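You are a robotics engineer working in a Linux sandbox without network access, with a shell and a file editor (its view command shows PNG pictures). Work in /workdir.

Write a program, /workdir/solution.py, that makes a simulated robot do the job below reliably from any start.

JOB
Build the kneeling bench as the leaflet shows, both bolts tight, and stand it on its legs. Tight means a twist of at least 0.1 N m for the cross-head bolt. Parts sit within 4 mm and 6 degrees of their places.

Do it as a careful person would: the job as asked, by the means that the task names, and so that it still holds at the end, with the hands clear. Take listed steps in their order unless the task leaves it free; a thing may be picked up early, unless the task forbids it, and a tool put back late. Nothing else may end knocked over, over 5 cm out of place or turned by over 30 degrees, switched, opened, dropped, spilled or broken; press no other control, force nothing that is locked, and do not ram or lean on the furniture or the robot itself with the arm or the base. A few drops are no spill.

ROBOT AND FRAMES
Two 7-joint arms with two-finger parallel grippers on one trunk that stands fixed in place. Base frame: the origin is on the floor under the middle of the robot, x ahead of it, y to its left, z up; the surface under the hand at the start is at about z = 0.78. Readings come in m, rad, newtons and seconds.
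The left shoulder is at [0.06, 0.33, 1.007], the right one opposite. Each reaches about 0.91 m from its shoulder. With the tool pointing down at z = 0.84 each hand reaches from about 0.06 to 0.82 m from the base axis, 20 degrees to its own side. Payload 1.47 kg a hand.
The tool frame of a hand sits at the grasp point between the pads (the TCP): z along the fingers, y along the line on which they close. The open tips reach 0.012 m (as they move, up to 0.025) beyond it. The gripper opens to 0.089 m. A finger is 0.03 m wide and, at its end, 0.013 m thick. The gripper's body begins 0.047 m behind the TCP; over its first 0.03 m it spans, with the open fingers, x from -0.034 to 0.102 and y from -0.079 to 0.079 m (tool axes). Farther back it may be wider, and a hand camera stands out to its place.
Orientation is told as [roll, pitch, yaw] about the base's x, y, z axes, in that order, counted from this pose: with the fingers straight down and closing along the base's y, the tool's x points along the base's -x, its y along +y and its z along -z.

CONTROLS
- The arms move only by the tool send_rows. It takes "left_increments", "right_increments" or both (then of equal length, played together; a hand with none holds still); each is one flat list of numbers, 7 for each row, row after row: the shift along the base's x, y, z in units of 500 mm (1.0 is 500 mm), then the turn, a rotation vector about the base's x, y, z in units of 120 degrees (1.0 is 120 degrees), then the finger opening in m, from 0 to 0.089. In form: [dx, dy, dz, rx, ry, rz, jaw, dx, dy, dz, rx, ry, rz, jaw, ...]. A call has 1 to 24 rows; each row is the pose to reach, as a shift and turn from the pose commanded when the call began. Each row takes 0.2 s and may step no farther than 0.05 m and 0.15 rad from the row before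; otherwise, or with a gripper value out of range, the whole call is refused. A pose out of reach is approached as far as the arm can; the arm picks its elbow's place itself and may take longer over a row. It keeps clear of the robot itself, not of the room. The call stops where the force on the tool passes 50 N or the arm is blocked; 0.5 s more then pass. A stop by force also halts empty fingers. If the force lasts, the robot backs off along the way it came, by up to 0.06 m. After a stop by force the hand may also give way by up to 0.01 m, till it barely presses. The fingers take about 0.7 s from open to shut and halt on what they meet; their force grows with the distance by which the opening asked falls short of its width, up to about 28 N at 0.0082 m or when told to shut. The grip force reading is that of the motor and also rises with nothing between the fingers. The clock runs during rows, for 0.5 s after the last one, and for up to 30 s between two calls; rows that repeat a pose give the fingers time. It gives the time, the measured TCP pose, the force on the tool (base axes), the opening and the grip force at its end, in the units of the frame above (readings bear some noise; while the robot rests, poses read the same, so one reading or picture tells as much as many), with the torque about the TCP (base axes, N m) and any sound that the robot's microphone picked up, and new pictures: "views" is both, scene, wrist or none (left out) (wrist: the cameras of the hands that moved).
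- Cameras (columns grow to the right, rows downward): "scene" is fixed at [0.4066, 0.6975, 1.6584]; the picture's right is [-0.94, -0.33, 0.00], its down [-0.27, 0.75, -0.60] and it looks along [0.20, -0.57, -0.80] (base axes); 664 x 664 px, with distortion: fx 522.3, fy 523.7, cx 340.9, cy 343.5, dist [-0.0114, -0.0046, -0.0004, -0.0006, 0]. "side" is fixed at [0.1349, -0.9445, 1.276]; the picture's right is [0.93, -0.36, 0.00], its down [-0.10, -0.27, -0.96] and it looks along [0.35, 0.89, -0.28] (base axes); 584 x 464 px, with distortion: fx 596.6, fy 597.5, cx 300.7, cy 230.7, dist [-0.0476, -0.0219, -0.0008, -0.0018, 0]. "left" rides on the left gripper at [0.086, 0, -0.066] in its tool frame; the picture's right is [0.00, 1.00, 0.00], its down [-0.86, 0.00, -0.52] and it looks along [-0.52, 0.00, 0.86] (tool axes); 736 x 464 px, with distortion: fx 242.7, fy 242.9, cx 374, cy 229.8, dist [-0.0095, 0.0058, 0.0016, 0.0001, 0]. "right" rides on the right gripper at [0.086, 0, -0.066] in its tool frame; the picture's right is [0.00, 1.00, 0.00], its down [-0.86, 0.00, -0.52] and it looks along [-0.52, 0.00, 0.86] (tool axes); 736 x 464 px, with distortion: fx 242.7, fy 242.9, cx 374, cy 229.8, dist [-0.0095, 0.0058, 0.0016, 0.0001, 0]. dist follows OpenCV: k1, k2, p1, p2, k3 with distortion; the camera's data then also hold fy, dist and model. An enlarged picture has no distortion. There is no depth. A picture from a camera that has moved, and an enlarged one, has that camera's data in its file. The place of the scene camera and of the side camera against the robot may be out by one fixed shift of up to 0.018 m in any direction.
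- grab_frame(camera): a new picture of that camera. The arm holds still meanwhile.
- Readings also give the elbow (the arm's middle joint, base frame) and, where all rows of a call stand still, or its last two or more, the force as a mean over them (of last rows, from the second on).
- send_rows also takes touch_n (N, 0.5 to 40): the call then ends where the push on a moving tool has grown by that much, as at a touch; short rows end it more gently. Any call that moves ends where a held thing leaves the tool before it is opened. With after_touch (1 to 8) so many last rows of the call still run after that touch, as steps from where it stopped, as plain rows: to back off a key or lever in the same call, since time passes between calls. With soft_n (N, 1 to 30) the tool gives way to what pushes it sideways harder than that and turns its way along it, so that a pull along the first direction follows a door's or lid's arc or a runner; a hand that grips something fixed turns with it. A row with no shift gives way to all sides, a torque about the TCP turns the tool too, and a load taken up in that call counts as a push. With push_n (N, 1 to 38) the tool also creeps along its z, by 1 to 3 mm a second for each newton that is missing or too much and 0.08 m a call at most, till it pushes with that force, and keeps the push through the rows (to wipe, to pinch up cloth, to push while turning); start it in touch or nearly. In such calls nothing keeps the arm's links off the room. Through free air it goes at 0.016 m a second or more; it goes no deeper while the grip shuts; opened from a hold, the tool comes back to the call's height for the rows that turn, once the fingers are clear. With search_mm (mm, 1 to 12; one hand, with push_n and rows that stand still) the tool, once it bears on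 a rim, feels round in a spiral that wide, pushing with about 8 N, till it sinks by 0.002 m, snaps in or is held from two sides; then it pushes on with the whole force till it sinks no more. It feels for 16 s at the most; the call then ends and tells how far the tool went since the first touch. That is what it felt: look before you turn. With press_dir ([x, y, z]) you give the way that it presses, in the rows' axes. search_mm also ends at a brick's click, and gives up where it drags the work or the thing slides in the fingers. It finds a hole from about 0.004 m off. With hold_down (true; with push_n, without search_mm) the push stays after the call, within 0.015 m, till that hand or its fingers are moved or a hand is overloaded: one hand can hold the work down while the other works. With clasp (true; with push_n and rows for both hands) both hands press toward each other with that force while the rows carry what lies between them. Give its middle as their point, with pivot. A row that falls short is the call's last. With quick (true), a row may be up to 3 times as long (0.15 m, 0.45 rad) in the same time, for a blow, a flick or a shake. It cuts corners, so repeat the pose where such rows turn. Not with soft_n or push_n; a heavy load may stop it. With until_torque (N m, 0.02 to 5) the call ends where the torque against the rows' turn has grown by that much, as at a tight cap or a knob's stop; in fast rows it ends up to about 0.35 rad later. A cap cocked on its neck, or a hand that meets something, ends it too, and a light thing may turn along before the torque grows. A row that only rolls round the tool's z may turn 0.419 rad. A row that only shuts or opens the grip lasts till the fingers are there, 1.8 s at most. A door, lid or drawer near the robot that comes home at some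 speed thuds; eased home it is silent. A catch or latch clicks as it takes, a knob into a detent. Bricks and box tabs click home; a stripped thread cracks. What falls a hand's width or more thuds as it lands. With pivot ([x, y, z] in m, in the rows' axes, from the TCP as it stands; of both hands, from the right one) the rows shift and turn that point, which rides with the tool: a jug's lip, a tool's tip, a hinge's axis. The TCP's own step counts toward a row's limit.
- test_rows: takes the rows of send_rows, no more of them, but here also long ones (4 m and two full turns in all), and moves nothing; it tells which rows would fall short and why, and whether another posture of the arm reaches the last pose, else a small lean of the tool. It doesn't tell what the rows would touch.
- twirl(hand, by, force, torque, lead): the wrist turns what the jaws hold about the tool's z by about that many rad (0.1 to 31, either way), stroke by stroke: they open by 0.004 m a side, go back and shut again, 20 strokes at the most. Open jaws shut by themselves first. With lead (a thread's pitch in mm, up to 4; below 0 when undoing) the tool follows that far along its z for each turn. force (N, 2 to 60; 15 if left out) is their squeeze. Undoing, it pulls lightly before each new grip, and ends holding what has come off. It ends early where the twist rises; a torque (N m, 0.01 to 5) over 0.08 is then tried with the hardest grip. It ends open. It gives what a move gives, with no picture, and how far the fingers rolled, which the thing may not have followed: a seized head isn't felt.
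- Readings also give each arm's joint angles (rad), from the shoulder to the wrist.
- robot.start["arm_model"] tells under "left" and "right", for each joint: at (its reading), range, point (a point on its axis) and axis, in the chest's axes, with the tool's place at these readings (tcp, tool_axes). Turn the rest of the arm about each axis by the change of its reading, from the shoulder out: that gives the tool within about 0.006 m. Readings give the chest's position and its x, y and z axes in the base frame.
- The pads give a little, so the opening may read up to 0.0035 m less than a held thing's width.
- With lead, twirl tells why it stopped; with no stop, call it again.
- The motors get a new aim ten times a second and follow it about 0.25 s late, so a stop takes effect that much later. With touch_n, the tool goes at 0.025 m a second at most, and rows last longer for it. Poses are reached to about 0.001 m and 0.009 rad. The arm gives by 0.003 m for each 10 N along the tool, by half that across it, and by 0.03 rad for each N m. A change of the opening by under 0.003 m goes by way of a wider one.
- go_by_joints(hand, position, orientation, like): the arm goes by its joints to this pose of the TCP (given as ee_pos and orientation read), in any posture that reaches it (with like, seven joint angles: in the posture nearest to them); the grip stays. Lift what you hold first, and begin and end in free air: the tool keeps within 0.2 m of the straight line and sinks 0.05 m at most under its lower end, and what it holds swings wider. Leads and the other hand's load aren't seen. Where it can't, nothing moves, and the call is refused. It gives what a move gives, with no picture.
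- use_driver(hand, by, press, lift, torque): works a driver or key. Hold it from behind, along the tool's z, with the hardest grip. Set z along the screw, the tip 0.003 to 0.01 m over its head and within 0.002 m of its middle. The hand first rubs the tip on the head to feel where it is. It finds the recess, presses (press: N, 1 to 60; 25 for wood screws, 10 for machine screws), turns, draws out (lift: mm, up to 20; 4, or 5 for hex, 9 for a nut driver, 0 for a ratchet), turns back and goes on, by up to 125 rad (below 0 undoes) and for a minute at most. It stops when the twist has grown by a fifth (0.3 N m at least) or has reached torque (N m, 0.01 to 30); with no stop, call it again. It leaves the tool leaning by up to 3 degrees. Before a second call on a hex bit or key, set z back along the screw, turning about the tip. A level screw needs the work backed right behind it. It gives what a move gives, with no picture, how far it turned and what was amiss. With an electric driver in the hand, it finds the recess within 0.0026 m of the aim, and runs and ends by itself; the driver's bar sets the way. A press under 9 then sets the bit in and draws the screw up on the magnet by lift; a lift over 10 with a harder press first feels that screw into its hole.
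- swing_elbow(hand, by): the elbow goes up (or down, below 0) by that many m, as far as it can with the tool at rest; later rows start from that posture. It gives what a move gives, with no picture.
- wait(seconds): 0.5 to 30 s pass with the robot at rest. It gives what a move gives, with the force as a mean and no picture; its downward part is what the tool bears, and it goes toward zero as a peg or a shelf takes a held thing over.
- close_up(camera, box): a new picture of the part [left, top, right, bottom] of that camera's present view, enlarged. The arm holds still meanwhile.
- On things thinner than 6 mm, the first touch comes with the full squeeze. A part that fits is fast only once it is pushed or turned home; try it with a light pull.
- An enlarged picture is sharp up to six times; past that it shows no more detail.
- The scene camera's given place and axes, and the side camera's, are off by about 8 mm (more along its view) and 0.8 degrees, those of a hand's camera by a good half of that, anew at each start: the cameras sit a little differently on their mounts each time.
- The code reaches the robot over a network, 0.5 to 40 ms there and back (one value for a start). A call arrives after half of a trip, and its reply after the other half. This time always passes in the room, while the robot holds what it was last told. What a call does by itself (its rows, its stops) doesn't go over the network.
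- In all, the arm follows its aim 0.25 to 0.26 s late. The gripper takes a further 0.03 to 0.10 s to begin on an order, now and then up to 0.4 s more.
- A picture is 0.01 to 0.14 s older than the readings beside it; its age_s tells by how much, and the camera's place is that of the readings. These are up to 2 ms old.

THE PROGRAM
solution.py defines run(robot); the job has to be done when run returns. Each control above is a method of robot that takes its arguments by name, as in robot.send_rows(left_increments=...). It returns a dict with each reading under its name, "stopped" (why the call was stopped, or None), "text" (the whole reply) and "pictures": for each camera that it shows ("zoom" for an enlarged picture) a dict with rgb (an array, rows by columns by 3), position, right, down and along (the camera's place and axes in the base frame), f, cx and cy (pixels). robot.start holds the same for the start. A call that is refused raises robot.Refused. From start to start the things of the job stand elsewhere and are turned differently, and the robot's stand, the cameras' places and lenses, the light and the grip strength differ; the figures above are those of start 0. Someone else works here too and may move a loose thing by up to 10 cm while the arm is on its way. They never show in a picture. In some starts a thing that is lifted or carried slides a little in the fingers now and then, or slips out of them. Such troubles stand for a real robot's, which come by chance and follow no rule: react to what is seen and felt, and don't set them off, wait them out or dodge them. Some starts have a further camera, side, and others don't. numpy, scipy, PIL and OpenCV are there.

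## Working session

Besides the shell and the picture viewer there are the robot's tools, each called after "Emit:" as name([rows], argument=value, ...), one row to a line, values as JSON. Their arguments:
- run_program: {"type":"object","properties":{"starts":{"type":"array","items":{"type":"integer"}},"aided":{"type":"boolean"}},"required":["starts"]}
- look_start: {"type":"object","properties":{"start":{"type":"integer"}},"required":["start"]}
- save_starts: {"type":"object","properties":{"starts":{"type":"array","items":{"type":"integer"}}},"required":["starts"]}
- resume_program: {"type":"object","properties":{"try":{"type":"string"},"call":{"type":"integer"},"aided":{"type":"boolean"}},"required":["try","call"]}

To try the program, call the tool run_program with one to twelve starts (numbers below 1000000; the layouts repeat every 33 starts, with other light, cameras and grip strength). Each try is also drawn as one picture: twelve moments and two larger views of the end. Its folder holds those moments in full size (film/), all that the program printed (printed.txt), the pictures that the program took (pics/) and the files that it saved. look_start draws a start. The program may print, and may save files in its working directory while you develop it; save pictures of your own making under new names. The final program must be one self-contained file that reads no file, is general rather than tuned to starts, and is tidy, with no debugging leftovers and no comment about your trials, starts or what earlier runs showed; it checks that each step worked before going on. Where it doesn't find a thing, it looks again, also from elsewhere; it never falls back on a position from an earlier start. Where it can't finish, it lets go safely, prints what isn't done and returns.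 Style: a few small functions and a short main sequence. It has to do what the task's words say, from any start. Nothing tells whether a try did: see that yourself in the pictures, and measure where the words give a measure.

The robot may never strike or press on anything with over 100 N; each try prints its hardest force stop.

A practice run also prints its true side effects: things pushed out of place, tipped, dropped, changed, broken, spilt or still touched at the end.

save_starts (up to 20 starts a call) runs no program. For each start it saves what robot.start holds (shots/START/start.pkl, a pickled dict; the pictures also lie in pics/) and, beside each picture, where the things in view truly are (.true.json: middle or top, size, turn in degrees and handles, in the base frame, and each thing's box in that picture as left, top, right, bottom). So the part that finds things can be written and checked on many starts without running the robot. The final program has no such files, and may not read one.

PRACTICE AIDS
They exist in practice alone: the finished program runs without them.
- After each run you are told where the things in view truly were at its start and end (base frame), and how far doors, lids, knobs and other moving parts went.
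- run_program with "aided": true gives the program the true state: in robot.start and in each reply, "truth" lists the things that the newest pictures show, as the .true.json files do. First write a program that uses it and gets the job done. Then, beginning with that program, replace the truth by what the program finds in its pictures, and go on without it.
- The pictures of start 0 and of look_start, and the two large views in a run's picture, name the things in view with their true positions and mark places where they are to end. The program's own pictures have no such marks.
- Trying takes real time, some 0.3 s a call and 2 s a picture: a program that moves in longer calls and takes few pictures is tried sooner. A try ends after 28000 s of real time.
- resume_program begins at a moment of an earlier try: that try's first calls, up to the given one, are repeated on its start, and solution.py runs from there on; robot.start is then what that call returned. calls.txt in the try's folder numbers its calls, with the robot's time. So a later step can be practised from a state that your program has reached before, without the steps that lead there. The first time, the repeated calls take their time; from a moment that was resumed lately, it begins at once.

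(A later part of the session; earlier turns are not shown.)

Emit:
run_program(starts=[85,106,108,71,3,12,13,133,137,141,143,146], aided=true)

```text
start 85: the program ran to its end; ended at 857 s after 557 calls; force stops 0; side effects: kb tools pz is still touched; picture: runs/048_start85/film.png
truly, at the start (base frame, m): bench seat middle [0.461, -0.333, 0.79], turned -138.0 degrees; bench leg middle [0.702, -0.371, 0.881], turned -134.0 degrees; bench leg middle [0.653, -0.421, 0.881], turned 46.0 degrees; locking bar middle [0.776, -0.216, 0.789], turned -42.0 degrees; cross-head bolt middle [0.719, -0.24, 0.799], turned 141.0 degrees; cross-head bolt middle [0.692, -0.261, 0.799], turned 35.0 degrees; leg holder middle [0.66, -0.414, 0.795], turned -134.0 degrees; flaxseed eye pillow middle [0.319, -0.778, 0.792]; rolled green yoga mat middle [0.663, -0.787, 0.841]
truly, at the end (base frame, m): bench seat middle [0.461, -0.33, 0.79], turned -138.0 degrees; bench leg middle [0.342, -0.436, 0.875], turned -138.0 degrees; bench leg middle [0.581, -0.223, 0.875], turned -138.0 degrees; locking bar middle [0.461, -0.329, 0.819], turned 42.0 degrees; cross-head bolt middle [0.525, -0.273, 0.812], turned 31.0 degrees; cross-head bolt middle [0.398, -0.386, 0.813], turned 4.0 degrees; cross screwdriver middle [0.805, -0.104, 0.972], turned -58.0 degrees; electric cross screwdriver middle [0.75, -0.047, 0.939], turned -54.0 degrees; way bar (green end pushed in: it drives in; red: o middle [0.746, -0.049, 0.888], slid to 0.005 (shut -0.005, open 0.005); electric cross screwdriver shaft middle [0.751, -0.046, 0.835], turned to 0.0 degrees (shut 0.0, open 360.0); tool block middle [0.776, -0.08, 0.815], turned -54.0 degrees; leg holder middle [0.66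, -0.414, 0.795], turned -134.0 degrees; left prop table drawer middle [0.82, -0.342, 0.663], slid to 0.0 (shut 0.0, open 0.705)
truly, parts that move: way bar (green end pushed in: it drives in; red: o slides from -5 (shut) to 5 (open) mm: 5 at the start, 5 to 5 on the way, 5 at the end; electric cross screwdriver shaft turns from 0 (shut) to 360 (open) degrees: 0 at the start, 0 to 0 on the way, 0 at the end; left prop table drawer slides from 0 (shut) to 705 (open) mm: 0 at the start, 0 to 0 on the way, 0 at the end; right prop table drawer slides from 0 (shut) to 705 (open) mm: 0 at the start, 0 to 0 on the way, 0 at the end
#32 inspect bolt moved 6.0 err [ 1.9  1.1 -5.5] yaw 41.4/61.0 tilt 0.0/0 q [0.6, 0.6] max 0.6
#38 inspect bolt moved 5.6 err [-0.8  0.  -5.5] yaw 41.4/-57.0 tilt 0.0/0 q [0.67, 0.66] max 0.67
#38 inspect bolt moved 1.2 err [ 2.2  2.2 -5.5] yaw 41.8/61.0 tilt 0.0/0 q [0.67, 0.66] max 0.67
#39 sight driver moved 7.0 err [-3.  -4.5  0. ] yaw -117.8/-54.0 tilt 0.0/1 q [0.58] max 0.58
#40 held driver moved 11.0 err [ 1.8  4.  -2.6] yaw -117.7/-55.0 tilt 9.4/1 q [0.28, 0.4] max 0.54
screw True 0.813; screw True 0.812; Trouble with tightening the bolts: the place for the driver's tip is not to be seen
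Trouble with tightening the bolts: the place for the driver's tip is not to be seen
Trouble with tightening the bolts: the place for the driver's tip is not to be seen
Trouble with tightening the bolts: the place for the driver's tip is not to be seen
Trouble with tightening the bolts: the place for the driver's tip is not to be seen
Trouble with tightening the bolts: the place for the driver's tip is not to be seen
FAIL Abort() ['print_']
sim 857 real 1508

start 106: the program ran to its end; ended at 429 s after 272 calls; force stops 0; side effects: none; picture: runs/048_start106/film.png
truly, at the start (base frame, m): bench seat middle [0.449, 0.094, 0.79], turned -91.0 degrees; bench leg middle [0.682, 0.287, 0.881], turned -101.0 degrees; bench leg middle [0.668, 0.218, 0.881], turned 79.0 degrees; locking bar middle [0.71, 0.379, 0.789], turned -2.0 degrees; cross-head bolt middle [0.592, 0.025, 0.799], turned -154.0 degrees; cross-head bolt middle [0.78, 0.09, 0.799], turned 158.0 degrees; electric cross screwdriver middle [0.546, 0.469, 0.939], turned 15.0 degrees; way bar (green end pushed in: it drives in; red: o middle [0.547, 0.464, 0.888], slid to 0.005 (shut -0.005, open 0.005); electric cross screwdriver shaft middle [0.546, 0.47, 0.835], turned to 0.0 degrees (shut 0.0, open 360.0); cross screwdriver middle [0.627, 0.491, 0.881], turned 15.0 degrees; tool block middle [0.587, 0.481, 0.815], turned 15.0 degrees
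truly, at the end (base frame, m): bench seat middle [0.446, 0.094, 0.79], turned -91.0 degrees; bench leg middle [0.448, 0.254, 0.875], turned -91.0 degrees; bench leg middle [0.444, -0.066, 0.875], turned -91.0 degrees; locking bar middle [0.446, 0.094, 0.819], turned 89.0 degrees; cross-head bolt middle [0.583, 0.06, 0.784], turned -162.0 degrees; cross-head bolt middle [0.78, 0.09, 0.799], turned 158.0 degrees; leg holder middle [0.67, 0.228, 0.795], turned -101.0 degrees; electric cross screwdriver middle [0.543, 0.472, 0.939], turned 32.0 degrees; way bar (green end pushed in: it drives in; red: o middle [0.547, 0.467, 0.889], slid to 0.005 (shut -0.005, open 0.005); electric cross screwdriver shaft middle [0.546, 0.47, 0.835], turned to -466.8 degrees (shut 0.0, open 360.0)
truly, parts that move: way bar (green end pushed in: it drives in; red: o slides from -5 (shut) to 5 (open) mm: 5 at the start, 5 to 5 on the way, 5 at the end; electric cross screwdriver shaft turns from 0 (shut) to 360 (open) degrees: 0 at the start, -466.8 to 0.1 on the way, -466.8 at the end; left prop table drawer slides from 0 (shut) to 705 (open) mm: 0 at the start, 0 to 0 on the way, 0 at the end; right prop table drawer slides from 0 (shut) to 705 (open) mm: 0 at the start, 0 to 0 on the way, 0 at the end
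Trouble with putting the bolts in: the left arm stopped: stopped in row 6 (left hand): the held thing left the tool; the commanded
#29 locate bolt moved 171.6 err [-211.  -105.3   40.2] yaw 85.7/-162.0 tilt 85.9/85 q [0.33, 0.29] 
#32 locate bolt moved 152.0 err [-137.4   47.1   40.2] yaw -74.6/-162.0 tilt 85.9/85 q [0.34, 0.34]
#33 sight bolt moved 169.2 err [-137.4   47.1   40.2] yaw -74.6/-162.0 tilt 85.9/85 q [0.33] max 0.
Trouble with putting the bolts in: no hand can get at the bolt
Trouble with putting the bolts in: no hand can get at the bolt
Trouble with putting the bolts in: no hand can get at the bolt
Trouble with putting the bolts in: no hand can get at the bolt
Trouble with putting the bolts in: no hand can get at the bolt
FAIL Abort() ['print_']
sim 429 real 760

start 108: the program ran to its end; ended at 838 s after 559 calls; force stops 0; side effects: none; picture: runs/048_start108/film.png
truly, at the start (base frame, m): bench seat middle [0.435, 0.109, 0.79], turned -92.0 degrees; bench leg middle [0.641, 0.19, 0.881], turned -91.0 degrees; bench leg middle [0.639, 0.12, 0.881], turned 89.0 degrees; locking bar middle [0.715, 0.422, 0.789], turned 129.0 degrees; cross-head bolt middle [0.555, 0.252, 0.799], turned 156.0 degrees; cross-head bolt middle [0.616, -0.02, 0.799], turned 49.0 degrees; electric cross screwdriver middle [0.436, 0.403, 0.939], turned 35.0 degrees; way bar (green end pushed in: it drives in; red: o middle [0.439, 0.399, 0.888], slid to 0.005 (shut -0.005, open 0.005); cross screwdriver middle [0.504, 0.451, 0.881], turned 35.0 degrees; electric cross screwdriver shaft middle [0.436, 0.403, 0.835], turned to 0.0 degrees (shut 0.0, open 360.0); tool block middle [0.47, 0.428, 0.815], turned 35.0 degrees; leg holder middle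 [0.64, 0.13, 0.795], turned -91.0 degrees
truly, at the end (base frame, m): bench seat middle [0.43, 0.108, 0.941], turned -91.0 degrees; bench leg middle [0.42, 0.268, 0.857], turned -91.0 degrees; bench leg middle [0.415, -0.052, 0.857], turned -91.0 degrees; locking bar middle [0.425, 0.108, 0.913], turned -91.0 degrees; cross-head bolt middle [0.428, 0.193, 0.919], turned 135.0 degrees; electric cross screwdriver middle [0.436, 0.403, 0.939], turned 35.0 degrees; way bar (green end pushed in: it drives in; red: o middle [0.439, 0.399, 0.888], slid to 0.005 (shut -0.005, open 0.005); cross screwdriver middle [0.504, 0.45, 0.881], turned 24.0 degrees; electric cross screwdriver shaft middle [0.436, 0.403, 0.835], turned to 0.0 degrees (shut 0.0, open 360.0); tool block middle [0.47, 0.428, 0.815], turned 35.0 degrees
truly, parts that move: way bar (green end pushed in: it drives in; red: o slides from -5 (shut) to 5 (open) mm: 5 at the start, 5 to 5 on the way, 5 at the end; electric cross screwdriver shaft turns from 0 (shut) to 360 (open) degrees: 0 at the start, 0 to 0 on the way, 0 at the end; left prop table drawer slides from 0 (shut) to 705 (open) mm: 0 at the start, 0 to 0 on the way, 0 at the end
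#34 inspect bolt moved 6.4 err [-1.2  0.  -5.5] yaw 89.0/-27.0 tilt 0.0/0 q [0.67, 0.66] max 0.67
#40 inspect bolt moved 5.6 err [-0.5  1.3 -5.5] yaw 88.6/29.0 tilt 0.0/0 q [0.63, 0.62] max 0.67
#40 inspect bolt moved 1.2 err [-0.9 -1.2 -5.5] yaw 88.2/-27.0 tilt 0.0/0 q [0.63, 0.62] max 0.67
screw True 0.812; screw True 0.813; The bench is built, its bolts are tight and it stands on its legs.
sim 838 real 1354

start 71: the program ran to its end; ended at 313 s after 172 calls; force stops 0; side effects: none; picture: runs/048_start71/film.png
truly, at the start (base frame, m): bench seat middle [0.368, 0.051, 0.79], turned -90.0 degrees; bench leg middle [0.595, 0.137, 0.881], turned -87.0 degrees; bench leg middle [0.599, 0.067, 0.881], turned 93.0 degrees; locking bar middle [0.678, 0.356, 0.789], turned 34.0 degrees; cross-head bolt middle [0.474, 0.227, 0.799], turned 85.0 degrees; cross-head bolt middle [0.598, -0.045, 0.799], turned 46.0 degrees; cross screwdriver middle [0.42, 0.354, 0.881], turned 2.0 degrees; electric cross screwdriver middle [0.339, 0.351, 0.939], turned 3.0 degrees; way bar (green end pushed in: it drives in; red: o middle [0.338, 0.346, 0.888], slid to 0.005 (shut -0.005, open 0.005); electric cross screwdriver shaft middle [0.337, 0.35, 0.835], turned to 0.6 degrees (shut 0.0, open 360.0); tool block middle [0.379, 0.352, 0.815], turned 2.0 degrees; flaxseed eye pillow middle [0.576, -0.425, 0.792]; leg holder middle [0.598, 0.077, 0.795], turned -87.0 degrees; cork yoga block middle [0.77, -0.45, 0.818], turned -2.0 degrees; left prop table drawer middle [0.622, 0.238, 0.663], slid to 0.0 (shut 0.0, open 0.705)
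truly, at the end (base frame, m): bench seat middle [0.368, 0.051, 0.79], turned -90.0 degrees; bench leg middle [0.368, 0.267, 0.856], turned -86.0 degrees; bench leg middle [0.599, 0.067, 0.881], turned 93.0 degrees; locking bar middle [0.678, 0.356, 0.789], turned 34.0 degrees; cross-head bolt middle [0.474, 0.227, 0.799], turned 85.0 degrees; cross-head bolt middle [0.598, -0.045, 0.799], turned 46.0 degrees; electric cross screwdriver middle [0.339, 0.353, 0.939], turned 3.0 degrees; way bar (green end pushed in: it drives in; red: o middle [0.338, 0.347, 0.889], slid to 0.0049 (shut -0.005, open 0.005); electric cross screwdriver shaft middle [0.337, 0.351, 0.835], turned to 0.6 degrees (shut 0.0, open 360.0); cross screwdriver middle [0.42, 0.354, 0.881], turned 2.0 degrees; tool block middle [0.379, 0.352, 0.815], turned 2.0 degrees
truly, parts that move: way bar (green end pushed in: it drives in; red: o slides from -5 (shut) to 5 (open) mm: 5 at the start, 4.9 to 5 on the way, 4.9 at the end; electric cross screwdriver shaft turns from 0 (shut) to 360 (open) degrees: 0.6 at the start, 0.6 to 0.6 on the way, 0.6 at the end; left prop table drawer slides from 0 (shut) to 705 (open) mm: 0 at the start, 0 to 0 on the way, 0 at the end
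#4 held leg moved 31.7 err [-1.6  4.5 -1.5] yaw 90.1/-90.0 tilt 0.5/3 q [0.4, 0.55] max 0.69
#6 locate leg moved 207.5 err [-182.    -2.9  -67. ] yaw -89.9/-86.0 tilt 90.0/48 q [0.27, 0.23] m
#7 inspect leg moved 207.9 err [-182.    -2.9  -67. ] yaw -89.9/-86.0 tilt 90.0/48 q [0.27, 0.26] 
Trouble with setting the legs: the right arm stopped: out of reach
Trouble with setting the legs: the right arm stopped: out of reach
Trouble with setting the legs: the right arm stopped: out of reach
Trouble with setting the legs: the right arm stopped: out of reach
Trouble with setting the legs: the right arm stopped: out of reach
Trouble with setting the legs: the right arm stopped: out of reach
FAIL Abort() ['print_']
sim 313 real 569

start 3: the program ran to its end; ended at 1141 s after 728 calls; force stops 0; side effects: none; picture: runs/048_start3/film.png
truly, at the start (base frame, m): bench seat middle [0.392, 0.019, 0.79], turned 92.0 degrees; bench leg middle [0.587, 0.192, 0.881], turned -93.0 degrees; bench leg middle [0.584, 0.122, 0.881], turned 87.0 degrees; locking bar middle [0.615, 0.284, 0.789], turned -2.0 degrees; cross-head bolt middle [0.72, 0.086, 0.799], turned 125.0 degrees; cross-head bolt middle [0.722, 0.387, 0.799], turned 30.0 degrees; electric cross screwdriver middle [0.432, 0.449, 0.939], turned -20.0 degrees; way bar (green end pushed in: it drives in; red: o middle [0.43, 0.445, 0.888], slid to 0.005 (shut -0.005, open 0.005); cross screwdriver middle [0.51, 0.421, 0.881], turned -20.0 degrees; electric cross screwdriver shaft middle [0.432, 0.45, 0.835], turned to 0.0 degrees (shut 0.0, open 360.0); tool block middle [0.472, 0.435, 0.815], turned -20.0 degrees
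truly, at the end (base frame, m): bench seat middle [0.391, 0.016, 0.941], turned 92.0 degrees; bench leg middle [0.374, 0.175, 0.857], turned -88.0 degrees; bench leg middle [0.385, -0.144, 0.857], turned -88.0 degrees; locking bar middle [0.387, 0.015, 0.913], turned 92.0 degrees; cross-head bolt middle [0.385, 0.101, 0.919], turned 48.0 degrees; cross-head bolt middle [0.391, -0.069, 0.919], turned 30.0 degrees; electric cross screwdriver middle [0.432, 0.449, 0.939], turned -20.0 degrees; way bar (green end pushed in: it drives in; red: o middle [0.43, 0.445, 0.888], slid to 0.005 (shut -0.005, open 0.005); cross screwdriver middle [0.51, 0.422, 0.881], turned -25.0 degrees; electric cross screwdriver shaft middle [0.432, 0.45, 0.835], turned to 0.0 degrees (shut 0.0, open 360.0); tool block middle [0.472, 0.435, 0.815], turned -20.0 degrees
truly, parts that move: way bar (green end pushed in: it drives in; red: o slides from -5 (shut) to 5 (open) mm: 5 at the start, 5 to 5 on the way, 5 at the end; electric cross screwdriver shaft turns from 0 (shut) to 360 (open) degrees: 0 at the start, 0 to 0 on the way, 0 at the end; left prop table drawer slides from 0 (shut) to 705 (open) mm: 0 at the start, 0 to 0 on the way, 0 at the end; right prop table drawer slides from 0 (shut) to 705 (open) mm: 0 at the start, 0 to 0 on the way, 0 at the end
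Trouble with putting the bolts in: forced drop
#29 locate bolt moved 33.6 err [1.1 0.3 0.2] yaw -89.1/15.0 tilt 85.9/85 q [0.32, 0.28] max 0.47
#32 locate bolt moved 7.9 err [-0.1  0.2  0.2] yaw -94.1/15.0 tilt 85.9/85 q [0.34, 0.34] max 0.48
#34 locate bolt moved 6.8 err [1.3 0.5 0.2] yaw -88.5/15.0 tilt 85.9/85 q [0.33, 0.32] max 0.5
#41 inspect bolt moved 5.9 err [-0.6 -1.1 -5.5] yaw 91.7/129.0 tilt 0.0/0 q [0.74, 0.73] max 0.74
#47 inspect bolt moved 1.8 err [-0.5 -1.9 -5.5] yaw 91.5/129.0 tilt 0.0/0 q [0.54, 0.54] max 0.6
#47 inspect bolt moved 5.6 err [-0.8  0.2 -5.5] yaw 91.7/137.0 tilt 0.0/0 q [0.54, 0.54] max 0.6
#49 held driver moved 9.0 err [-3.7  0.9 -7.6] yaw -10.4/-20.0 tilt 4.8/1 q [0.67, 0.67] max 0.67
#51 held driver moved 0.0 err [-2.2 -1.9 -8.3] yaw 45.0/36.0 tilt 0.2/5 q [0.62, 0.62] max 0.69
Trouble with tightening the bolts: the driver's tip does not meet the bar
#52 held driver moved 0.0 err [-2.  -2.5 -8.4] yaw 45.0/36.0 tilt 0.2/5 q [0.63, 0.63] max 0.68
#54 held driver moved 0.0 err [-2.9 -2.5 -7.6] yaw 45.0/36.0 tilt 0.3/5 q [0.62, 0.62] max 0.66
screw False 0.813; screw True 0.813; screw False 0.814; screw True 0.812; The bench is built, its bolts are tight and it stands on its legs.
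sim 1142 real 1797

start 12: the program ran to its end; ended at 499 s after 317 calls; force stops 0; side effects: none; picture: runs/048_start12/film.png
truly, at the start (base frame, m): bench seat middle [0.374, 0.026, 0.79], turned -97.0 degrees; bench leg middle [0.611, 0.189, 0.881], turned -103.0 degrees; bench leg middle [0.595, 0.121, 0.881], turned 77.0 degrees; locking bar middle [0.598, 0.292, 0.789], turned 0.0 degrees; cross-head bolt middle [0.675, -0.044, 0.799], turned 161.0 degrees; cross-head bolt middle [0.599, -0.083, 0.799], turned -172.0 degrees; electric cross screwdriver middle [0.377, 0.381, 0.939], turned 19.0 degrees; cross screwdriver middle [0.455, 0.409, 0.881], turned 19.0 degrees; way bar (green end pushed in: it drives in; red: o middle [0.378, 0.376, 0.888], slid to 0.005 (shut -0.005, open 0.005); electric cross screwdriver shaft middle [0.377, 0.381, 0.835], turned to 0.0 degrees (shut 0.0, open 360.0); tool block middle [0.417, 0.396, 0.815], turned 19.0 degrees; flaxseed eye pillow middle [0.576, -0.425, 0.792]
truly, at the end (base frame, m): bench seat middle [0.373, 0.026, 0.79], turned -97.0 degrees; bench leg middle [0.392, 0.186, 0.875], turned -97.0 degrees; bench leg middle [0.354, -0.132, 0.875], turned -97.0 degrees; locking bar middle [0.372, 0.027, 0.819], turned 83.0 degrees; cross-head bolt middle [0.536, 0.029, 0.799], turned 153.0 degrees; cross-head bolt middle [0.599, -0.083, 0.799], turned -172.0 degrees; leg holder middle [0.597, 0.13, 0.795], turned -103.0 degrees; electric cross screwdriver middle [0.377, 0.381, 0.939], turned 19.0 degrees; cross screwdriver middle [0.455, 0.409, 0.881], turned 19.0 degrees; way bar (green end pushed in: it drives in; red: o middle [0.378, 0.376, 0.888], slid to 0.005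 (shut -0.005, open 0.005); electric cross screwdriver shaft middle [0.377, 0.381, 0.835], turned to 0.0 degrees (shut 0.0, open 360.0)
truly, parts that move: way bar (green end pushed in: it drives in; red: o slides from -5 (shut) to 5 (open) mm: 5 at the start, 5 to 5 on the way, 5 at the end; electric cross screwdriver shaft turns from 0 (shut) to 360 (open) degrees: 0 at the start, 0 to 0 on the way, 0 at the end; left prop table drawer slides from 0 (shut) to 705 (open) mm: 0 at the start, 0 to 0 on the way, 0 at the end
Trouble with putting the bolts in: forced drop
#29 sight leg moved 9.7 err [216.3  12.6   6. ] yaw 74.9/-97.0 tilt 0.0/0 q [0.46] max 0.46
#30 locate leg moved 230.4 err [  4.6 -17.8 -66. ] yaw -6.7/-97.0 tilt 90.0/0 q [0.3, 0.18] max 0.5
#31 sight leg moved 225.6 err [  4.6 -17.8 -66. ] yaw -6.7/-97.0 tilt 90.0/0 q [0.36] max 0.36
Trouble with setting the legs: no hand can get at the leg
#32 locate leg moved 307.5 err [ 31.4 135.6 -66. ] yaw 83.5/-97.0 tilt 90.0/0 q [0.29, 0.18] max 0.
#33 sight leg moved 301.0 err [ 31.4 135.6 -66. ] yaw 83.5/-97.0 tilt 90.0/0 q [0.38] max 0.38
Trouble with setting the legs: no hand can get at the leg
#34 sight leg moved 9.9 err [215.7  12.6   6. ] yaw 75.1/-97.0 tilt 0.0/0 q [0.49] max 0.49
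#35 sight leg moved 21.2 err [236.1   6.7   6. ] yaw 75.2/-97.0 tilt 0.0/0 q [0.5] max 0.5
#36 locate leg moved 246.7 err [ 13.7 -18.9 -66.1] yaw -46.8/-97.0 tilt 84.5/0 q [0.29, 0.21] max 0
#37 sight leg moved 235.2 err [ 13.7 -18.9 -66.1] yaw -46.8/-97.0 tilt 84.5/0 q [0.41] max 0.41
Trouble with setting the legs: no hand can get at the leg
#38 sight leg moved 10.0 err [215.6  12.6   6. ] yaw 75.1/-97.0 tilt 0.0/0 q [0.5] max 0.5
#39 locate leg moved 238.6 err [ -9.2 -15.5 -66. ] yaw -6.6/-97.0 tilt 90.0/0 q [0.29, 0.18] max 0.
#40 sight leg moved 237.7 err [ -9.2 -15.5 -66. ] yaw -6.6/-97.0 tilt 90.0/0 q [0.36] max 0.36
Trouble with setting the legs: no hand can get at the leg
#41 locate leg moved 305.7 err [ 31.5 137.4 -66. ] yaw 83.6/-97.0 tilt 90.0/0 q [0.3, 0.17] max 0.5
#42 sight leg moved 299.8 err [ 31.5 137.4 -66. ] yaw 83.6/-97.0 tilt 90.0/0 q [0.41] max 0.41
Trouble with setting the legs: no hand can get at the leg
FAIL Abort() ['print_']
sim 499 real 1065

start 13: the program ran to its end; ended at 489 s after 169 calls; force stops 0; side effects: none; picture: runs/048_start13/film.png
truly, at the start (base frame, m): bench seat middle [0.419, 0.155, 0.79], turned -86.0 degrees; bench leg middle [0.682, 0.199, 0.881], turned -110.0 degrees; bench leg middle [0.659, 0.133, 0.881], turned 70.0 degrees; locking bar middle [0.71, 0.465, 0.789], turned 30.0 degrees; cross-head bolt middle [0.689, 0.3, 0.799], turned -156.0 degrees; cross-head bolt middle [0.647, 0.294, 0.799], turned 177.0 degrees; electric cross screwdriver middle [0.393, 0.455, 0.939], turned 35.0 degrees; cross screwdriver middle [0.46, 0.504, 0.881], turned 35.0 degrees; way bar (green end pushed in: it drives in; red: o middle [0.395, 0.451, 0.888], slid to 0.005 (shut -0.005, open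 0.005); electric cross screwdriver shaft middle [0.392, 0.456, 0.835], turned to 0.0 degrees (shut 0.0, open 360.0); tool block middle [0.427, 0.48, 0.815], turned 35.0 degrees
truly, at the end (base frame, m): bench seat middle [0.419, 0.155, 0.79], turned -86.0 degrees; bench leg middle [0.483, 0.182, 0.809], turned 160.0 degrees; bench leg middle [0.659, 0.133, 0.881], turned 70.0 degrees; locking bar middle [0.71, 0.465, 0.789], turned 30.0 degrees; cross-head bolt middle [0.689, 0.3, 0.799], turned -156.0 degrees; cross-head bolt middle [0.647, 0.294, 0.799], turned 177.0 degrees; electric cross screwdriver middle [0.393, 0.455, 0.939], turned 35.0 degrees; cross screwdriver middle [0.46, 0.504, 0.881], turned 35.0 degrees; way bar (green end pushed in: it drives in; red: o middle [0.395, 0.451, 0.888], slid to 0.005 (shut -0.005, open 0.005); electric cross screwdriver shaft middle [0.392, 0.456, 0.835], turned to 0.0 degrees (shut 0.0, open 360.0); leg holder middle [0.663, 0.142, 0.795], turned -110.0 degrees; tool block middle [0.427, 0.48, 0.815], turned 35.0 degrees
truly, parts that move: way bar (green end pushed in: it drives in; red: o slides from -5 (shut) to 5 (open) mm: 5 at the start, 5 to 5 on the way, 5 at the end; electric cross screwdriver shaft turns from 0 (shut) to 360 (open) degrees: 0 at the start, 0 to 0 on the way, 0 at the end
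Trouble with setting the legs: forced drop
#3 locate leg moved 21.5 err [30.  57.6 -0.6] yaw 68.1/70.0 tilt 5.3/0 q [0.27, 0.17] max 0.47
#4 sight leg moved 11.1 err [30.  57.6 -0.6] yaw 68.1/70.0 tilt 5.3/0 q [0.3] max 0.3
#5 locate leg moved 133.0 err [89.7 32.7 59.5] yaw -179.3/160.0 tilt 9.5/90 q [0.32, 0.13] max 0.4
#6 sight leg moved 119.4 err [89.7 32.7 59.5] yaw -179.3/160.0 tilt 9.5/90 q [0.37] max 0.37
#7 locate leg moved 116.5 err [-1.2  0.8  0. ] yaw 91.1/160.0 tilt 90.0/90 q [0.28, 0.21] max 0.55
Trouble with setting the legs: no hand can get at the leg
#9 locate leg moved 224.7 err [-0.7  0.8  0.8] yaw 177.7/160.0 tilt 89.9/90 q [0.28, 0.16] max 0.4
Trouble with setting the legs: no hand can get at the leg
#11 locate leg moved 224.1 err [-1.8  0.8 -0.7] yaw -161.6/160.0 tilt 90.6/90 q [0.29, 0.16] max 0.
Trouble with setting the legs: no hand can get at the leg
#13 locate leg moved 218.0 err [-0.3  0.8  1. ] yaw 158.0/160.0 tilt 89.1/90 q [0.28, 0.16] max 0.5
Trouble with setting the legs: no hand can get at the leg
#15 locate leg moved 222.8 err [-1.8  1.1 -0.7] yaw 177.9/160.0 tilt 89.9/90 q [0.29, 0.16] max 0.5
Trouble with setting the legs: no hand can get at the leg
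FAIL Abort() ['print_']
sim 489 real 1348

start 133: the program ran to its end; ended at 1008 s after 696 calls; force stops 0; side effects: none; picture: runs/048_start133/film.png
truly, at the start (base frame, m): bench seat middle [0.308, -0.177, 0.79], turned -88.0 degrees; bench leg middle [0.516, -0.075, 0.881], turned -91.0 degrees; bench leg middle [0.515, -0.145, 0.881], turned 89.0 degrees; locking bar middle [0.596, 0.088, 0.789], turned -3.0 degrees; cross-head bolt middle [0.438, -0.012, 0.799], turned -157.0 degrees; cross-head bolt middle [0.482, -0.262, 0.799], turned 70.0 degrees; electric cross screwdriver middle [0.352, 0.173, 0.939], turned 0.0 degrees; cross screwdriver middle [0.435, 0.175, 0.881], turned 0.0 degrees; way bar (green end pushed in: it drives in; red: o middle [0.352, 0.169, 0.888], slid to 0.005 (shut -0.005, open 0.005); electric cross screwdriver shaft middle [0.352, 0.174, 0.835], turned to 0.0 degrees (shut 0.0, open 360.0); tool block middle [0.394, 0.175, 0.815], turned 0.0 degrees; leg holder middle [0.515, -0.135, 0.795], turned -91.0 degrees; flaxseed eye pillow middle [0.526, -0.625, 0.792]
truly, at the end (base frame, m): bench seat middle [0.32, -0.137, 0.941], turned -88.0 degrees; bench leg middle [0.314, -0.297, 0.857], turned -88.0 degrees; bench leg middle [0.304, 0.022, 0.857], turned -88.0 degrees; locking bar middle [0.317, -0.138, 0.913], turned 92.0 degrees; cross-head bolt middle [0.315, -0.052, 0.919], turned 111.0 degrees; cross-head bolt middle [0.32, -0.222, 0.919], turned 143.0 degrees; electric cross screwdriver middle [0.352, 0.173, 0.939], turned 0.0 degrees; way bar (green end pushed in: it drives in; red: o middle [0.352, 0.169, 0.888], slid to 0.005 (shut -0.005, open 0.005); cross screwdriver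 middle [0.435, 0.177, 0.881], turned -16.0 degrees; electric cross screwdriver shaft middle [0.352, 0.174, 0.835], turned to 0.1 degrees (shut 0.0, open 360.0); tool block middle [0.394, 0.175, 0.815], turned 0.0 degrees; flaxseed eye pillow middle [0.526, -0.625, 0.792]
truly, parts that move: way bar (green end pushed in: it drives in; red: o slides from -5 (shut) to 5 (open) mm: 5 at the start, 5 to 5 on the way, 5 at the end; electric cross screwdriver shaft turns from 0 (shut) to 360 (open) degrees: 0 at the start, 0 to 0.1 on the way, 0.1 at the end; left prop table drawer slides from 0 (shut) to 705 (open) mm: 0 at the start, 0 to 0 on the way, 0 at the end; right prop table drawer slides from 0 (shut) to 705 (open) mm: 0 at the start, 0 to 0 on the way, 0 at the end
#16 held locking bar moved 5.0 err [-0.6  0.2 -5.8] yaw -3.3/-3.0 tilt 3.8/0 q [0.47, 0.54] max 0.6
#18 held locking bar moved 0.7 err [-0.1  0.7 -5.3] yaw -31.3/-31.0 tilt 0.3/4 q [0.64, 0.66] max 0
#34 inspect bolt moved 5.6 err [-0.8 -1.  -5.5] yaw 91.2/-19.0 tilt 0.0/0 q [0.64, 0.63] max 0.64
screw False 0.814; screw True 0.813; screw True 0.812; The bench is built, its bolts are tight and it stands on its legs.
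sim 1008 real 1630

start 137: the program ran to its end; ended at 1059 s after 714 calls; force stops 0; side effects: none; picture: runs/048_start137/film.png
truly, at the start (base frame, m): bench seat middle [0.368, 0.051, 0.79], turned -90.0 degrees; bench leg middle [0.595, 0.137, 0.881], turned -87.0 degrees; bench leg middle [0.599, 0.067, 0.881], turned 93.0 degrees; locking bar middle [0.678, 0.356, 0.789], turned 34.0 degrees; cross-head bolt middle [0.474, 0.227, 0.799], turned 85.0 degrees; cross-head bolt middle [0.598, -0.045, 0.799], turned 46.0 degrees; electric cross screwdriver middle [0.339, 0.352, 0.939], turned 2.0 degrees; cross screwdriver middle [0.42, 0.354, 0.881], turned 2.0 degrees; way bar (green end pushed in: it drives in; red: o middle [0.338, 0.346, 0.889], slid to 0.005 (shut -0.005, open 0.005); electric cross screwdriver shaft middle [0.337, 0.351, 0.835], turned to 0.6 degrees (shut 0.0, open 360.0); tool block middle [0.379, 0.352, 0.815], turned 2.0 degrees; flaxseed eye pillow middle [0.576, -0.425, 0.792]; leg holder middle [0.598, 0.077, 0.795], turned -87.0 degrees; cork yoga block middle [0.77, -0.45, 0.818], turned -2.0 degrees
truly, at the end (base frame, m): bench seat middle [0.368, 0.052, 0.941], turned -90.0 degrees; bench leg middle [0.357, 0.212, 0.857], turned -90.0 degrees; bench leg middle [0.354, -0.108, 0.857], turned -90.0 degrees; locking bar middle [0.364, 0.052, 0.913], turned 89.0 degrees; cross-head bolt middle [0.364, -0.033, 0.919], turned -44.0 degrees; cross-head bolt middle [0.365, 0.137, 0.919], turned -98.0 degrees; electric cross screwdriver middle [0.337, 0.352, 0.939], turned 2.0 degrees; way bar (green end pushed in: it drives in; red: o middle [0.336, 0.346, 0.889], slid to 0.005 (shut -0.005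, open 0.005); cross screwdriver middle [0.418, 0.353, 0.881], turned -1.0 degrees; electric cross screwdriver shaft middle [0.335, 0.351, 0.835], turned to 0.7 degrees (shut 0.0, open 360.0); tool block middle [0.377, 0.352, 0.815], turned 2.0 degrees
truly, parts that move: way bar (green end pushed in: it drives in; red: o slides from -5 (shut) to 5 (open) mm: 5 at the start, 5 to 5 on the way, 5 at the end; electric cross screwdriver shaft turns from 0 (shut) to 360 (open) degrees: 0.6 at the start, 0.6 to 0.7 on the way, 0.7 at the end
#40 inspect bolt moved 5.6 err [ 0.8  1.1 -5.5] yaw 90.3/-42.0 tilt 0.0/0 q [0.59, 0.57] max 0.63
#42 held driver moved 9.9 err [-4.6 -1.  -8.8] yaw 14.0/3.0 tilt 5.4/1 q [0.64, 0.64] max 0.66
#44 held driver moved 0.0 err [-2.9 -2.3 -9.3] yaw 45.1/34.0 tilt 0.1/6 q [0.59, 0.59] max 0.65
Trouble with tightening the bolts: the driver's tip does not meet the bar
screw True 0.813; #49 held driver moved 7.9 err [ 2.9  2.  -5.3] yaw -140.8/-141.0 tilt 7.1/1 q [0.45, 0.67] max 0.67
screw True 0.812; Trouble with tightening the bolts: the driver does not go in
#56 held driver moved 14.0 err [3.6 0.4 9.5] yaw -1.2/-1.0 tilt 6.7/9 q [0.6, 0.6] max 0.67
#60 sight seat moved 2.0 err [-0.3  3.   0. ] yaw 90.1/-90.0 tilt 0.0/0 q [0.56] max 0.56
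The bench is built, its bolts are tight and it stands on its legs.
sim 1059 real 1638

start 141: the program ran to its end; ended at 1003 s after 659 calls; force stops 0; side effects: none; picture: runs/048_start141/film.png
truly, at the start (base frame, m): bench seat middle [0.435, 0.109, 0.79], turned -92.0 degrees; bench leg middle [0.641, 0.19, 0.881], turned -91.0 degrees; bench leg middle [0.639, 0.12, 0.881], turned 89.0 degrees; locking bar middle [0.715, 0.422, 0.789], turned 129.0 degrees; cross-head bolt middle [0.555, 0.252, 0.799], turned 156.0 degrees; cross-head bolt middle [0.616, -0.02, 0.799], turned 49.0 degrees; electric cross screwdriver middle [0.436, 0.403, 0.939], turned 35.0 degrees; cross screwdriver middle [0.504, 0.451, 0.881], turned 35.0 degrees; way bar (green end pushed in: it drives in; red: o middle [0.439, 0.399, 0.888], slid to 0.005 (shut -0.005, open 0.005); electric cross screwdriver shaft middle [0.436, 0.403, 0.835], turned to 0.0 degrees (shut 0.0, open 360.0); tool block middle [0.47, 0.428, 0.815], turned 35.0 degrees; leg holder middle [0.64, 0.13, 0.795], turned -91.0 degrees; flaxseed eye pillow middle [0.626, -0.375, 0.792]
truly, at the end (base frame, m): bench seat middle [0.432, 0.11, 0.941], turned -91.0 degrees; bench leg middle [0.423, 0.27, 0.857], turned -91.0 degrees; bench leg middle [0.417, -0.05, 0.857], turned -91.0 degrees; locking bar middle [0.427, 0.109, 0.913], turned -91.0 degrees; cross-head bolt middle [0.431, 0.195, 0.919], turned 130.0 degrees; electric cross screwdriver middle [0.436, 0.403, 0.939], turned 35.0 degrees; way bar (green end pushed in: it drives in; red: o middle [0.439, 0.399, 0.888], slid to 0.005 (shut -0.005, open 0.005); cross screwdriver middle [0.504, 0.451, 0.881], turned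 34.0 degrees; electric cross screwdriver shaft middle [0.436, 0.403, 0.835], turned to -0.0 degrees (shut 0.0, open 360.0); tool block middle [0.47, 0.428, 0.815], turned 35.0 degrees
truly, parts that move: way bar (green end pushed in: it drives in; red: o slides from -5 (shut) to 5 (open) mm: 5 at the start, 5 to 5 on the way, 5 at the end; electric cross screwdriver shaft turns from 0 (shut) to 360 (open) degrees: 0 at the start, 0 to 0 on the way, -0 at the end; left prop table drawer slides from 0 (shut) to 705 (open) mm: 0 at the start, 0 to 0 on the way, 0 at the end
#34 inspect bolt moved 5.6 err [-0.5 -0.7 -5.5] yaw 88.1/-29.0 tilt 0.0/0 q [0.63, 0.62] max 0.63
screw False 0.816; #47 held driver moved 5.5 err [-3.6 -1.6 -7.4] yaw 44.9/45.0 tilt 5.9/2 q [0.44, 0.63] max 0.63
screw False 0.815; screw True 0.812; screw True 0.813; The bench is built, its bolts are tight and it stands on its legs.
sim 1003 real 1554

start 143: the program ran to its end; ended at 1033 s after 664 calls; force stops 0; side effects: none; picture: runs/048_start143/film.png
truly, at the start (base frame, m): bench seat middle [0.375, 0.165, 0.79], turned -94.0 degrees; bench leg middle [0.607, 0.24, 0.881], turned -67.0 degrees; bench leg middle [0.635, 0.175, 0.881], turned 113.0 degrees; locking bar middle [0.572, 0.435, 0.789], turned 2.0 degrees; cross-head bolt middle [0.492, 0.118, 0.799], turned -91.0 degrees; cross-head bolt middle [0.627, 0.342, 0.799], turned 37.0 degrees; electric cross screwdriver middle [0.341, 0.514, 0.939], turned 2.0 degrees; way bar (green end pushed in: it drives in; red: o middle [0.341, 0.51, 0.888], slid to 0.005 (shut -0.005, open 0.005); cross screwdriver middle [0.424, 0.519, 0.881], turned 2.0 degrees; leg holder middle [0.631, 0.184, 0.795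], turned -67.0 degrees; electric cross screwdriver shaft middle [0.341, 0.515, 0.835], turned to 0.0 degrees (shut 0.0, open 360.0); tool block middle [0.383, 0.517, 0.815], turned 2.0 degrees; flaxseed eye pillow middle [0.576, -0.275, 0.792]; rolled green yoga mat middle [0.825, -0.038, 0.841]
truly, at the end (base frame, m): bench seat middle [0.367, 0.127, 0.941], turned -93.0 degrees; bench leg middle [0.347, -0.032, 0.857], turned -93.0 degrees; bench leg middle [0.365, 0.287, 0.857], turned -93.0 degrees; locking bar middle [0.364, 0.127, 0.913], turned 87.0 degrees; cross-head bolt middle [0.36, 0.042, 0.919], turned -128.0 degrees; electric cross screwdriver middle [0.339, 0.513, 0.939], turned 2.0 degrees; way bar (green end pushed in: it drives in; red: o middle [0.339, 0.509, 0.888], slid to 0.005 (shut -0.005, open 0.005); cross screwdriver middle [0.421, 0.518, 0.881], turned 0.0 degrees; electric cross screwdriver shaft middle [0.338, 0.514, 0.835], turned to -0.0 degrees (shut 0.0, open 360.0); tool block middle [0.38, 0.516, 0.815], turned 2.0 degrees
truly, parts that move: way bar (green end pushed in: it drives in; red: o slides from -5 (shut) to 5 (open) mm: 5 at the start, 5 to 5 on the way, 5 at the end; electric cross screwdriver shaft turns from 0 (shut) to 360 (open) degrees: 0 at the start, 0 to 0 on the way, -0 at the end; left prop table drawer slides from 0 (shut) to 705 (open) mm: 0 at the start, 0 to 0 on the way, 0 at the end
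#34 inspect bolt moved 5.8 err [-1.3  0.7 -5.5] yaw 86.5/15.0 tilt 0.0/0 q [0.64, 0.64] max 0.64
#40 inspect bolt moved 6.3 err [-1.  -1.7 -5.5] yaw 87.0/-107.0 tilt 0.0/0 q [0.65, 0.63] max 0.65
#40 inspect bolt moved 1.8 err [-0.7  1.7 -5.5] yaw 86.6/14.0 tilt 0.0/0 q [0.65, 0.63] max 0.65
#42 held driver moved 7.2 err [-3.3 -1.  -6.4] yaw 15.6/2.0 tilt 5.2/0 q [0.59, 0.57] max 0.61
screw False 0.818; screw True 0.813; screw True 0.812; #54 held driver moved 10.6 err [2.9 0.4 9. ] yaw 0.8/1.0 tilt 5.7/10 q [0.56, 0.56] max 0.67
#55 bit driver moved 11.0 err [ 5.  -0.2  8.7] yaw 0.8/1.0 tilt 7.7/10 q [0.66] max 0.66
The bench is built, its bolts are tight and it stands on its legs.
sim 1032 real 1602

start 146: the program ran to its end; ended at 1014 s after 654 calls; force stops 0; side effects: none; picture: runs/048_start146/film.png
truly, at the start (base frame, m): bench seat middle [0.37, -0.056, 0.79], turned -91.0 degrees; bench leg middle [0.586, 0.064, 0.881], turned -85.0 degrees; bench leg middle [0.593, -0.006, 0.881], turned 95.0 degrees; locking bar middle [0.604, 0.235, 0.789], turned 1.0 degrees; cross-head bolt middle [0.479, 0.122, 0.799], turned -173.0 degrees; cross-head bolt middle [0.537, 0.177, 0.799], turned 57.0 degrees; cross screwdriver middle [0.408, 0.329, 0.881], turned -28.0 degrees; electric cross screwdriver middle [0.335, 0.367, 0.939], turned -28.0 degrees; way bar (green end pushed in: it drives in; red: o middle [0.332, 0.363, 0.888], slid to 0.005 (shut -0.005, open 0.005); electric cross screwdriver shaft middle [0.334, 0.368, 0.835], turned to -0.0 degrees (shut 0.0, open 360.0); tool block middle [0.372, 0.348, 0.815], turned -28.0 degrees; flaxseed eye pillow middle [0.576, -0.475, 0.792]; leg holder middle [0.592, 0.004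, 0.795], turned -85.0 degrees
truly, at the end (base frame, m): bench seat middle [0.367, -0.054, 0.941], turned -90.0 degrees; bench leg middle [0.355, -0.214, 0.857], turned -90.0 degrees; bench leg middle [0.356, 0.106, 0.857], turned -90.0 degrees; locking bar middle [0.363, -0.054, 0.913], turned 90.0 degrees; cross-head bolt middle [0.364, -0.139, 0.919], turned -138.0 degrees; cross-head bolt middle [0.364, 0.031, 0.919], turned 171.0 degrees; electric cross screwdriver middle [0.335, 0.367, 0.939], turned -28.0 degrees; way bar (green end pushed in: it drives in; red: o middle [0.332, 0.363, 0.888], slid to 0.005 (shut -0.005, open 0.005); cross screwdriver middle [0.408, 0.329, 0.881], turned -17.0 degrees; electric cross screwdriver shaft middle [0.334, 0.368, 0.835], turned to -0.0 degrees (shut 0.0, open 360.0); tool block middle [0.372, 0.348, 0.815], turned -28.0 degrees
truly, parts that move: way bar (green end pushed in: it drives in; red: o slides from -5 (shut) to 5 (open) mm: 5 at the start, 5 to 5 on the way, 5 at the end; electric cross screwdriver shaft turns from 0 (shut) to 360 (open) degrees: -0 at the start, -0 to -0 on the way, -0 at the end; left prop table drawer slides from 0 (shut) to 705 (open) mm: 0 at the start, 0 to 0 on the way, 0 at the end; right prop table drawer slides from 0 (shut) to 705 (open) mm: 0 at the start, 0 to 0 on the way, 0 at the end
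#34 inspect bolt moved 6.2 err [-1.4  1.1 -5.5] yaw 90.0/38.0 tilt 0.0/0 q [0.65, 0.65] max 0.65
#40 inspect bolt moved 0.6 err [-1.   0.6 -5.5] yaw 90.0/38.0 tilt 0.0/0 q [0.56, 0.61] max 0.63
screw True 0.813; screw False 0.812; #51 held driver moved 4.7 err [-3.  -2.7 -8.1] yaw 45.1/45.0 tilt 4.3/2 q [0.44, 0.7] max 0.7
Trouble with tightening the bolts: the driver's tip does not meet the bar
screw True 0.812; The bench is built, its bolts are tight and it stands on its legs.
sim 1014 real 1576
```

```bash
cd /workdir && grep -n "PRINT\|'run'\|held\|bit\|put_driver\|locate\|sight" runs/048_start85/log.txt | tail -32 | cut -c1-220; ls runs/048_start85/pics | tail -5
```

```text
217:492 825.9 #52 held driver moved 0.0 err [0.1 0.5 0.2] yaw -118.1/-58.0 tilt 0.3/1 q [0.71, 0.71] max 0.71 
218:501 830.3 #53 bit driver moved 11.5 err [ 0.8  0.9 -0.4] yaw -118.0/-58.0 tilt 0.5/1 q [0.64] max 0.64 
219:501 830.3 put_driver_back
220:501 830.3 PRINT Trouble with tightening the bolts: the place for the driver's tip is not to be seen
221:501 830.3 ['run', 'tighten', 'put_driver_back', 'agreed']
225:503 830.3 #54 held driver moved 2.5 err [-0.3 -0.1 -0.3] yaw -118.0/-58.0 tilt 1.0/1 q [0.51, 0.59] max 0.7 
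226:506 832.6 #55 held driver moved 0.8 err [-0.1 -1.2  0.2] yaw -118.1/-58.0 tilt 0.6/2 q [0.61, 0.69] max 0.71 
227:515 837.0 #56 bit driver moved 11.1 err [0.1 1.6 0.5] yaw -118.0/-58.0 tilt 1.4/2 q [0.62] max 0.62 
228:515 837.0 put_driver_back
229:515 837.0 PRINT Trouble with tightening the bolts: the place for the driver's tip is not to be seen
230:515 837.0 ['run', 'tighten', 'put_driver_back', 'agreed']
234:517 837.0 #57 held driver moved 2.2 err [-0.7 -0.   0.2] yaw -118.0/-58.0 tilt 0.4/2 q [0.43, 0.62] max 0.7 
235:520 839.0 #58 held driver moved 1.0 err [ 0.4  0.5 -0.1] yaw -117.6/-58.0 tilt 0.5/2 q [0.58, 0.71] max 0.71 
236:529 843.5 #59 bit driver moved 11.4 err [ 0.8  1.4 -0.4] yaw -117.7/-58.0 tilt 1.4/2 q [0.64] max 0.64 
237:529 843.5 put_driver_back
238:529 843.5 PRINT Trouble with tightening the bolts: the place for the driver's tip is not to be seen
239:529 843.5 ['run', 'tighten', 'put_driver_back', 'agreed']
243:531 843.5 #60 held driver moved 1.4 err [ 0.2  0.3 -0. ] yaw -117.7/-58.0 tilt 0.2/2 q [0.57, 0.69] max 0.71 
244:534 845.7 #61 held driver moved 2.1 err [-0.4 -0.9  1.1] yaw -118.2/-58.0 tilt 2.1/2 q [0.59, 0.7] max 0.71 
245:543 850.0 #62 bit driver moved 11.8 err [0.9 1.5 1.7] yaw -118.1/-58.0 tilt 0.6/2 q [0.65] max 0.65 
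246:543 850.0 put_driver_back
247:543 850.0 PRINT Trouble with tightening the bolts: the place for the driver's tip is not to be seen
248:543 850.0 ['run', 'tighten', 'put_driver_back', 'agreed']
252:545 850.0 #63 held driver moved 1.5 err [ 0.4 -0.4 -0.4] yaw -118.1/-58.0 tilt 0.1/2 q [0.52, 0.68] max 0.71 
253:548 852.3 #64 held driver moved 1.4 err [-0.5 -0.6  0.4] yaw -117.6/-58.0 tilt 1.3/2 q [0.68, 0.69] max 0.7 
254:557 857.0 #65 bit driver moved 11.7 err [0.1 0.6 0.8] yaw -117.5/-58.0 tilt 0.7/2 q [0.64] max 0.64 
255:557 857.0 put_driver_back
256:557 857.0 PRINT Trouble with tightening the bolts: the place for the driver's tip is not to be seen
257:557 857.0 ['run', 'tighten', 'put_driver_back', 'agreed']
263:    put_driver_back(rig)
268:  File "/workdir/core.py", line 1564, in put_driver_back
269:    hole = agreed(sight_tip(hand, home @ (0.064 * UP)), find_hole, home @ (0.064 * UP), 0.25)
607_zoom.png
609_zoom.json
609_zoom.png
610_zoom.json
610_zoom.png
```

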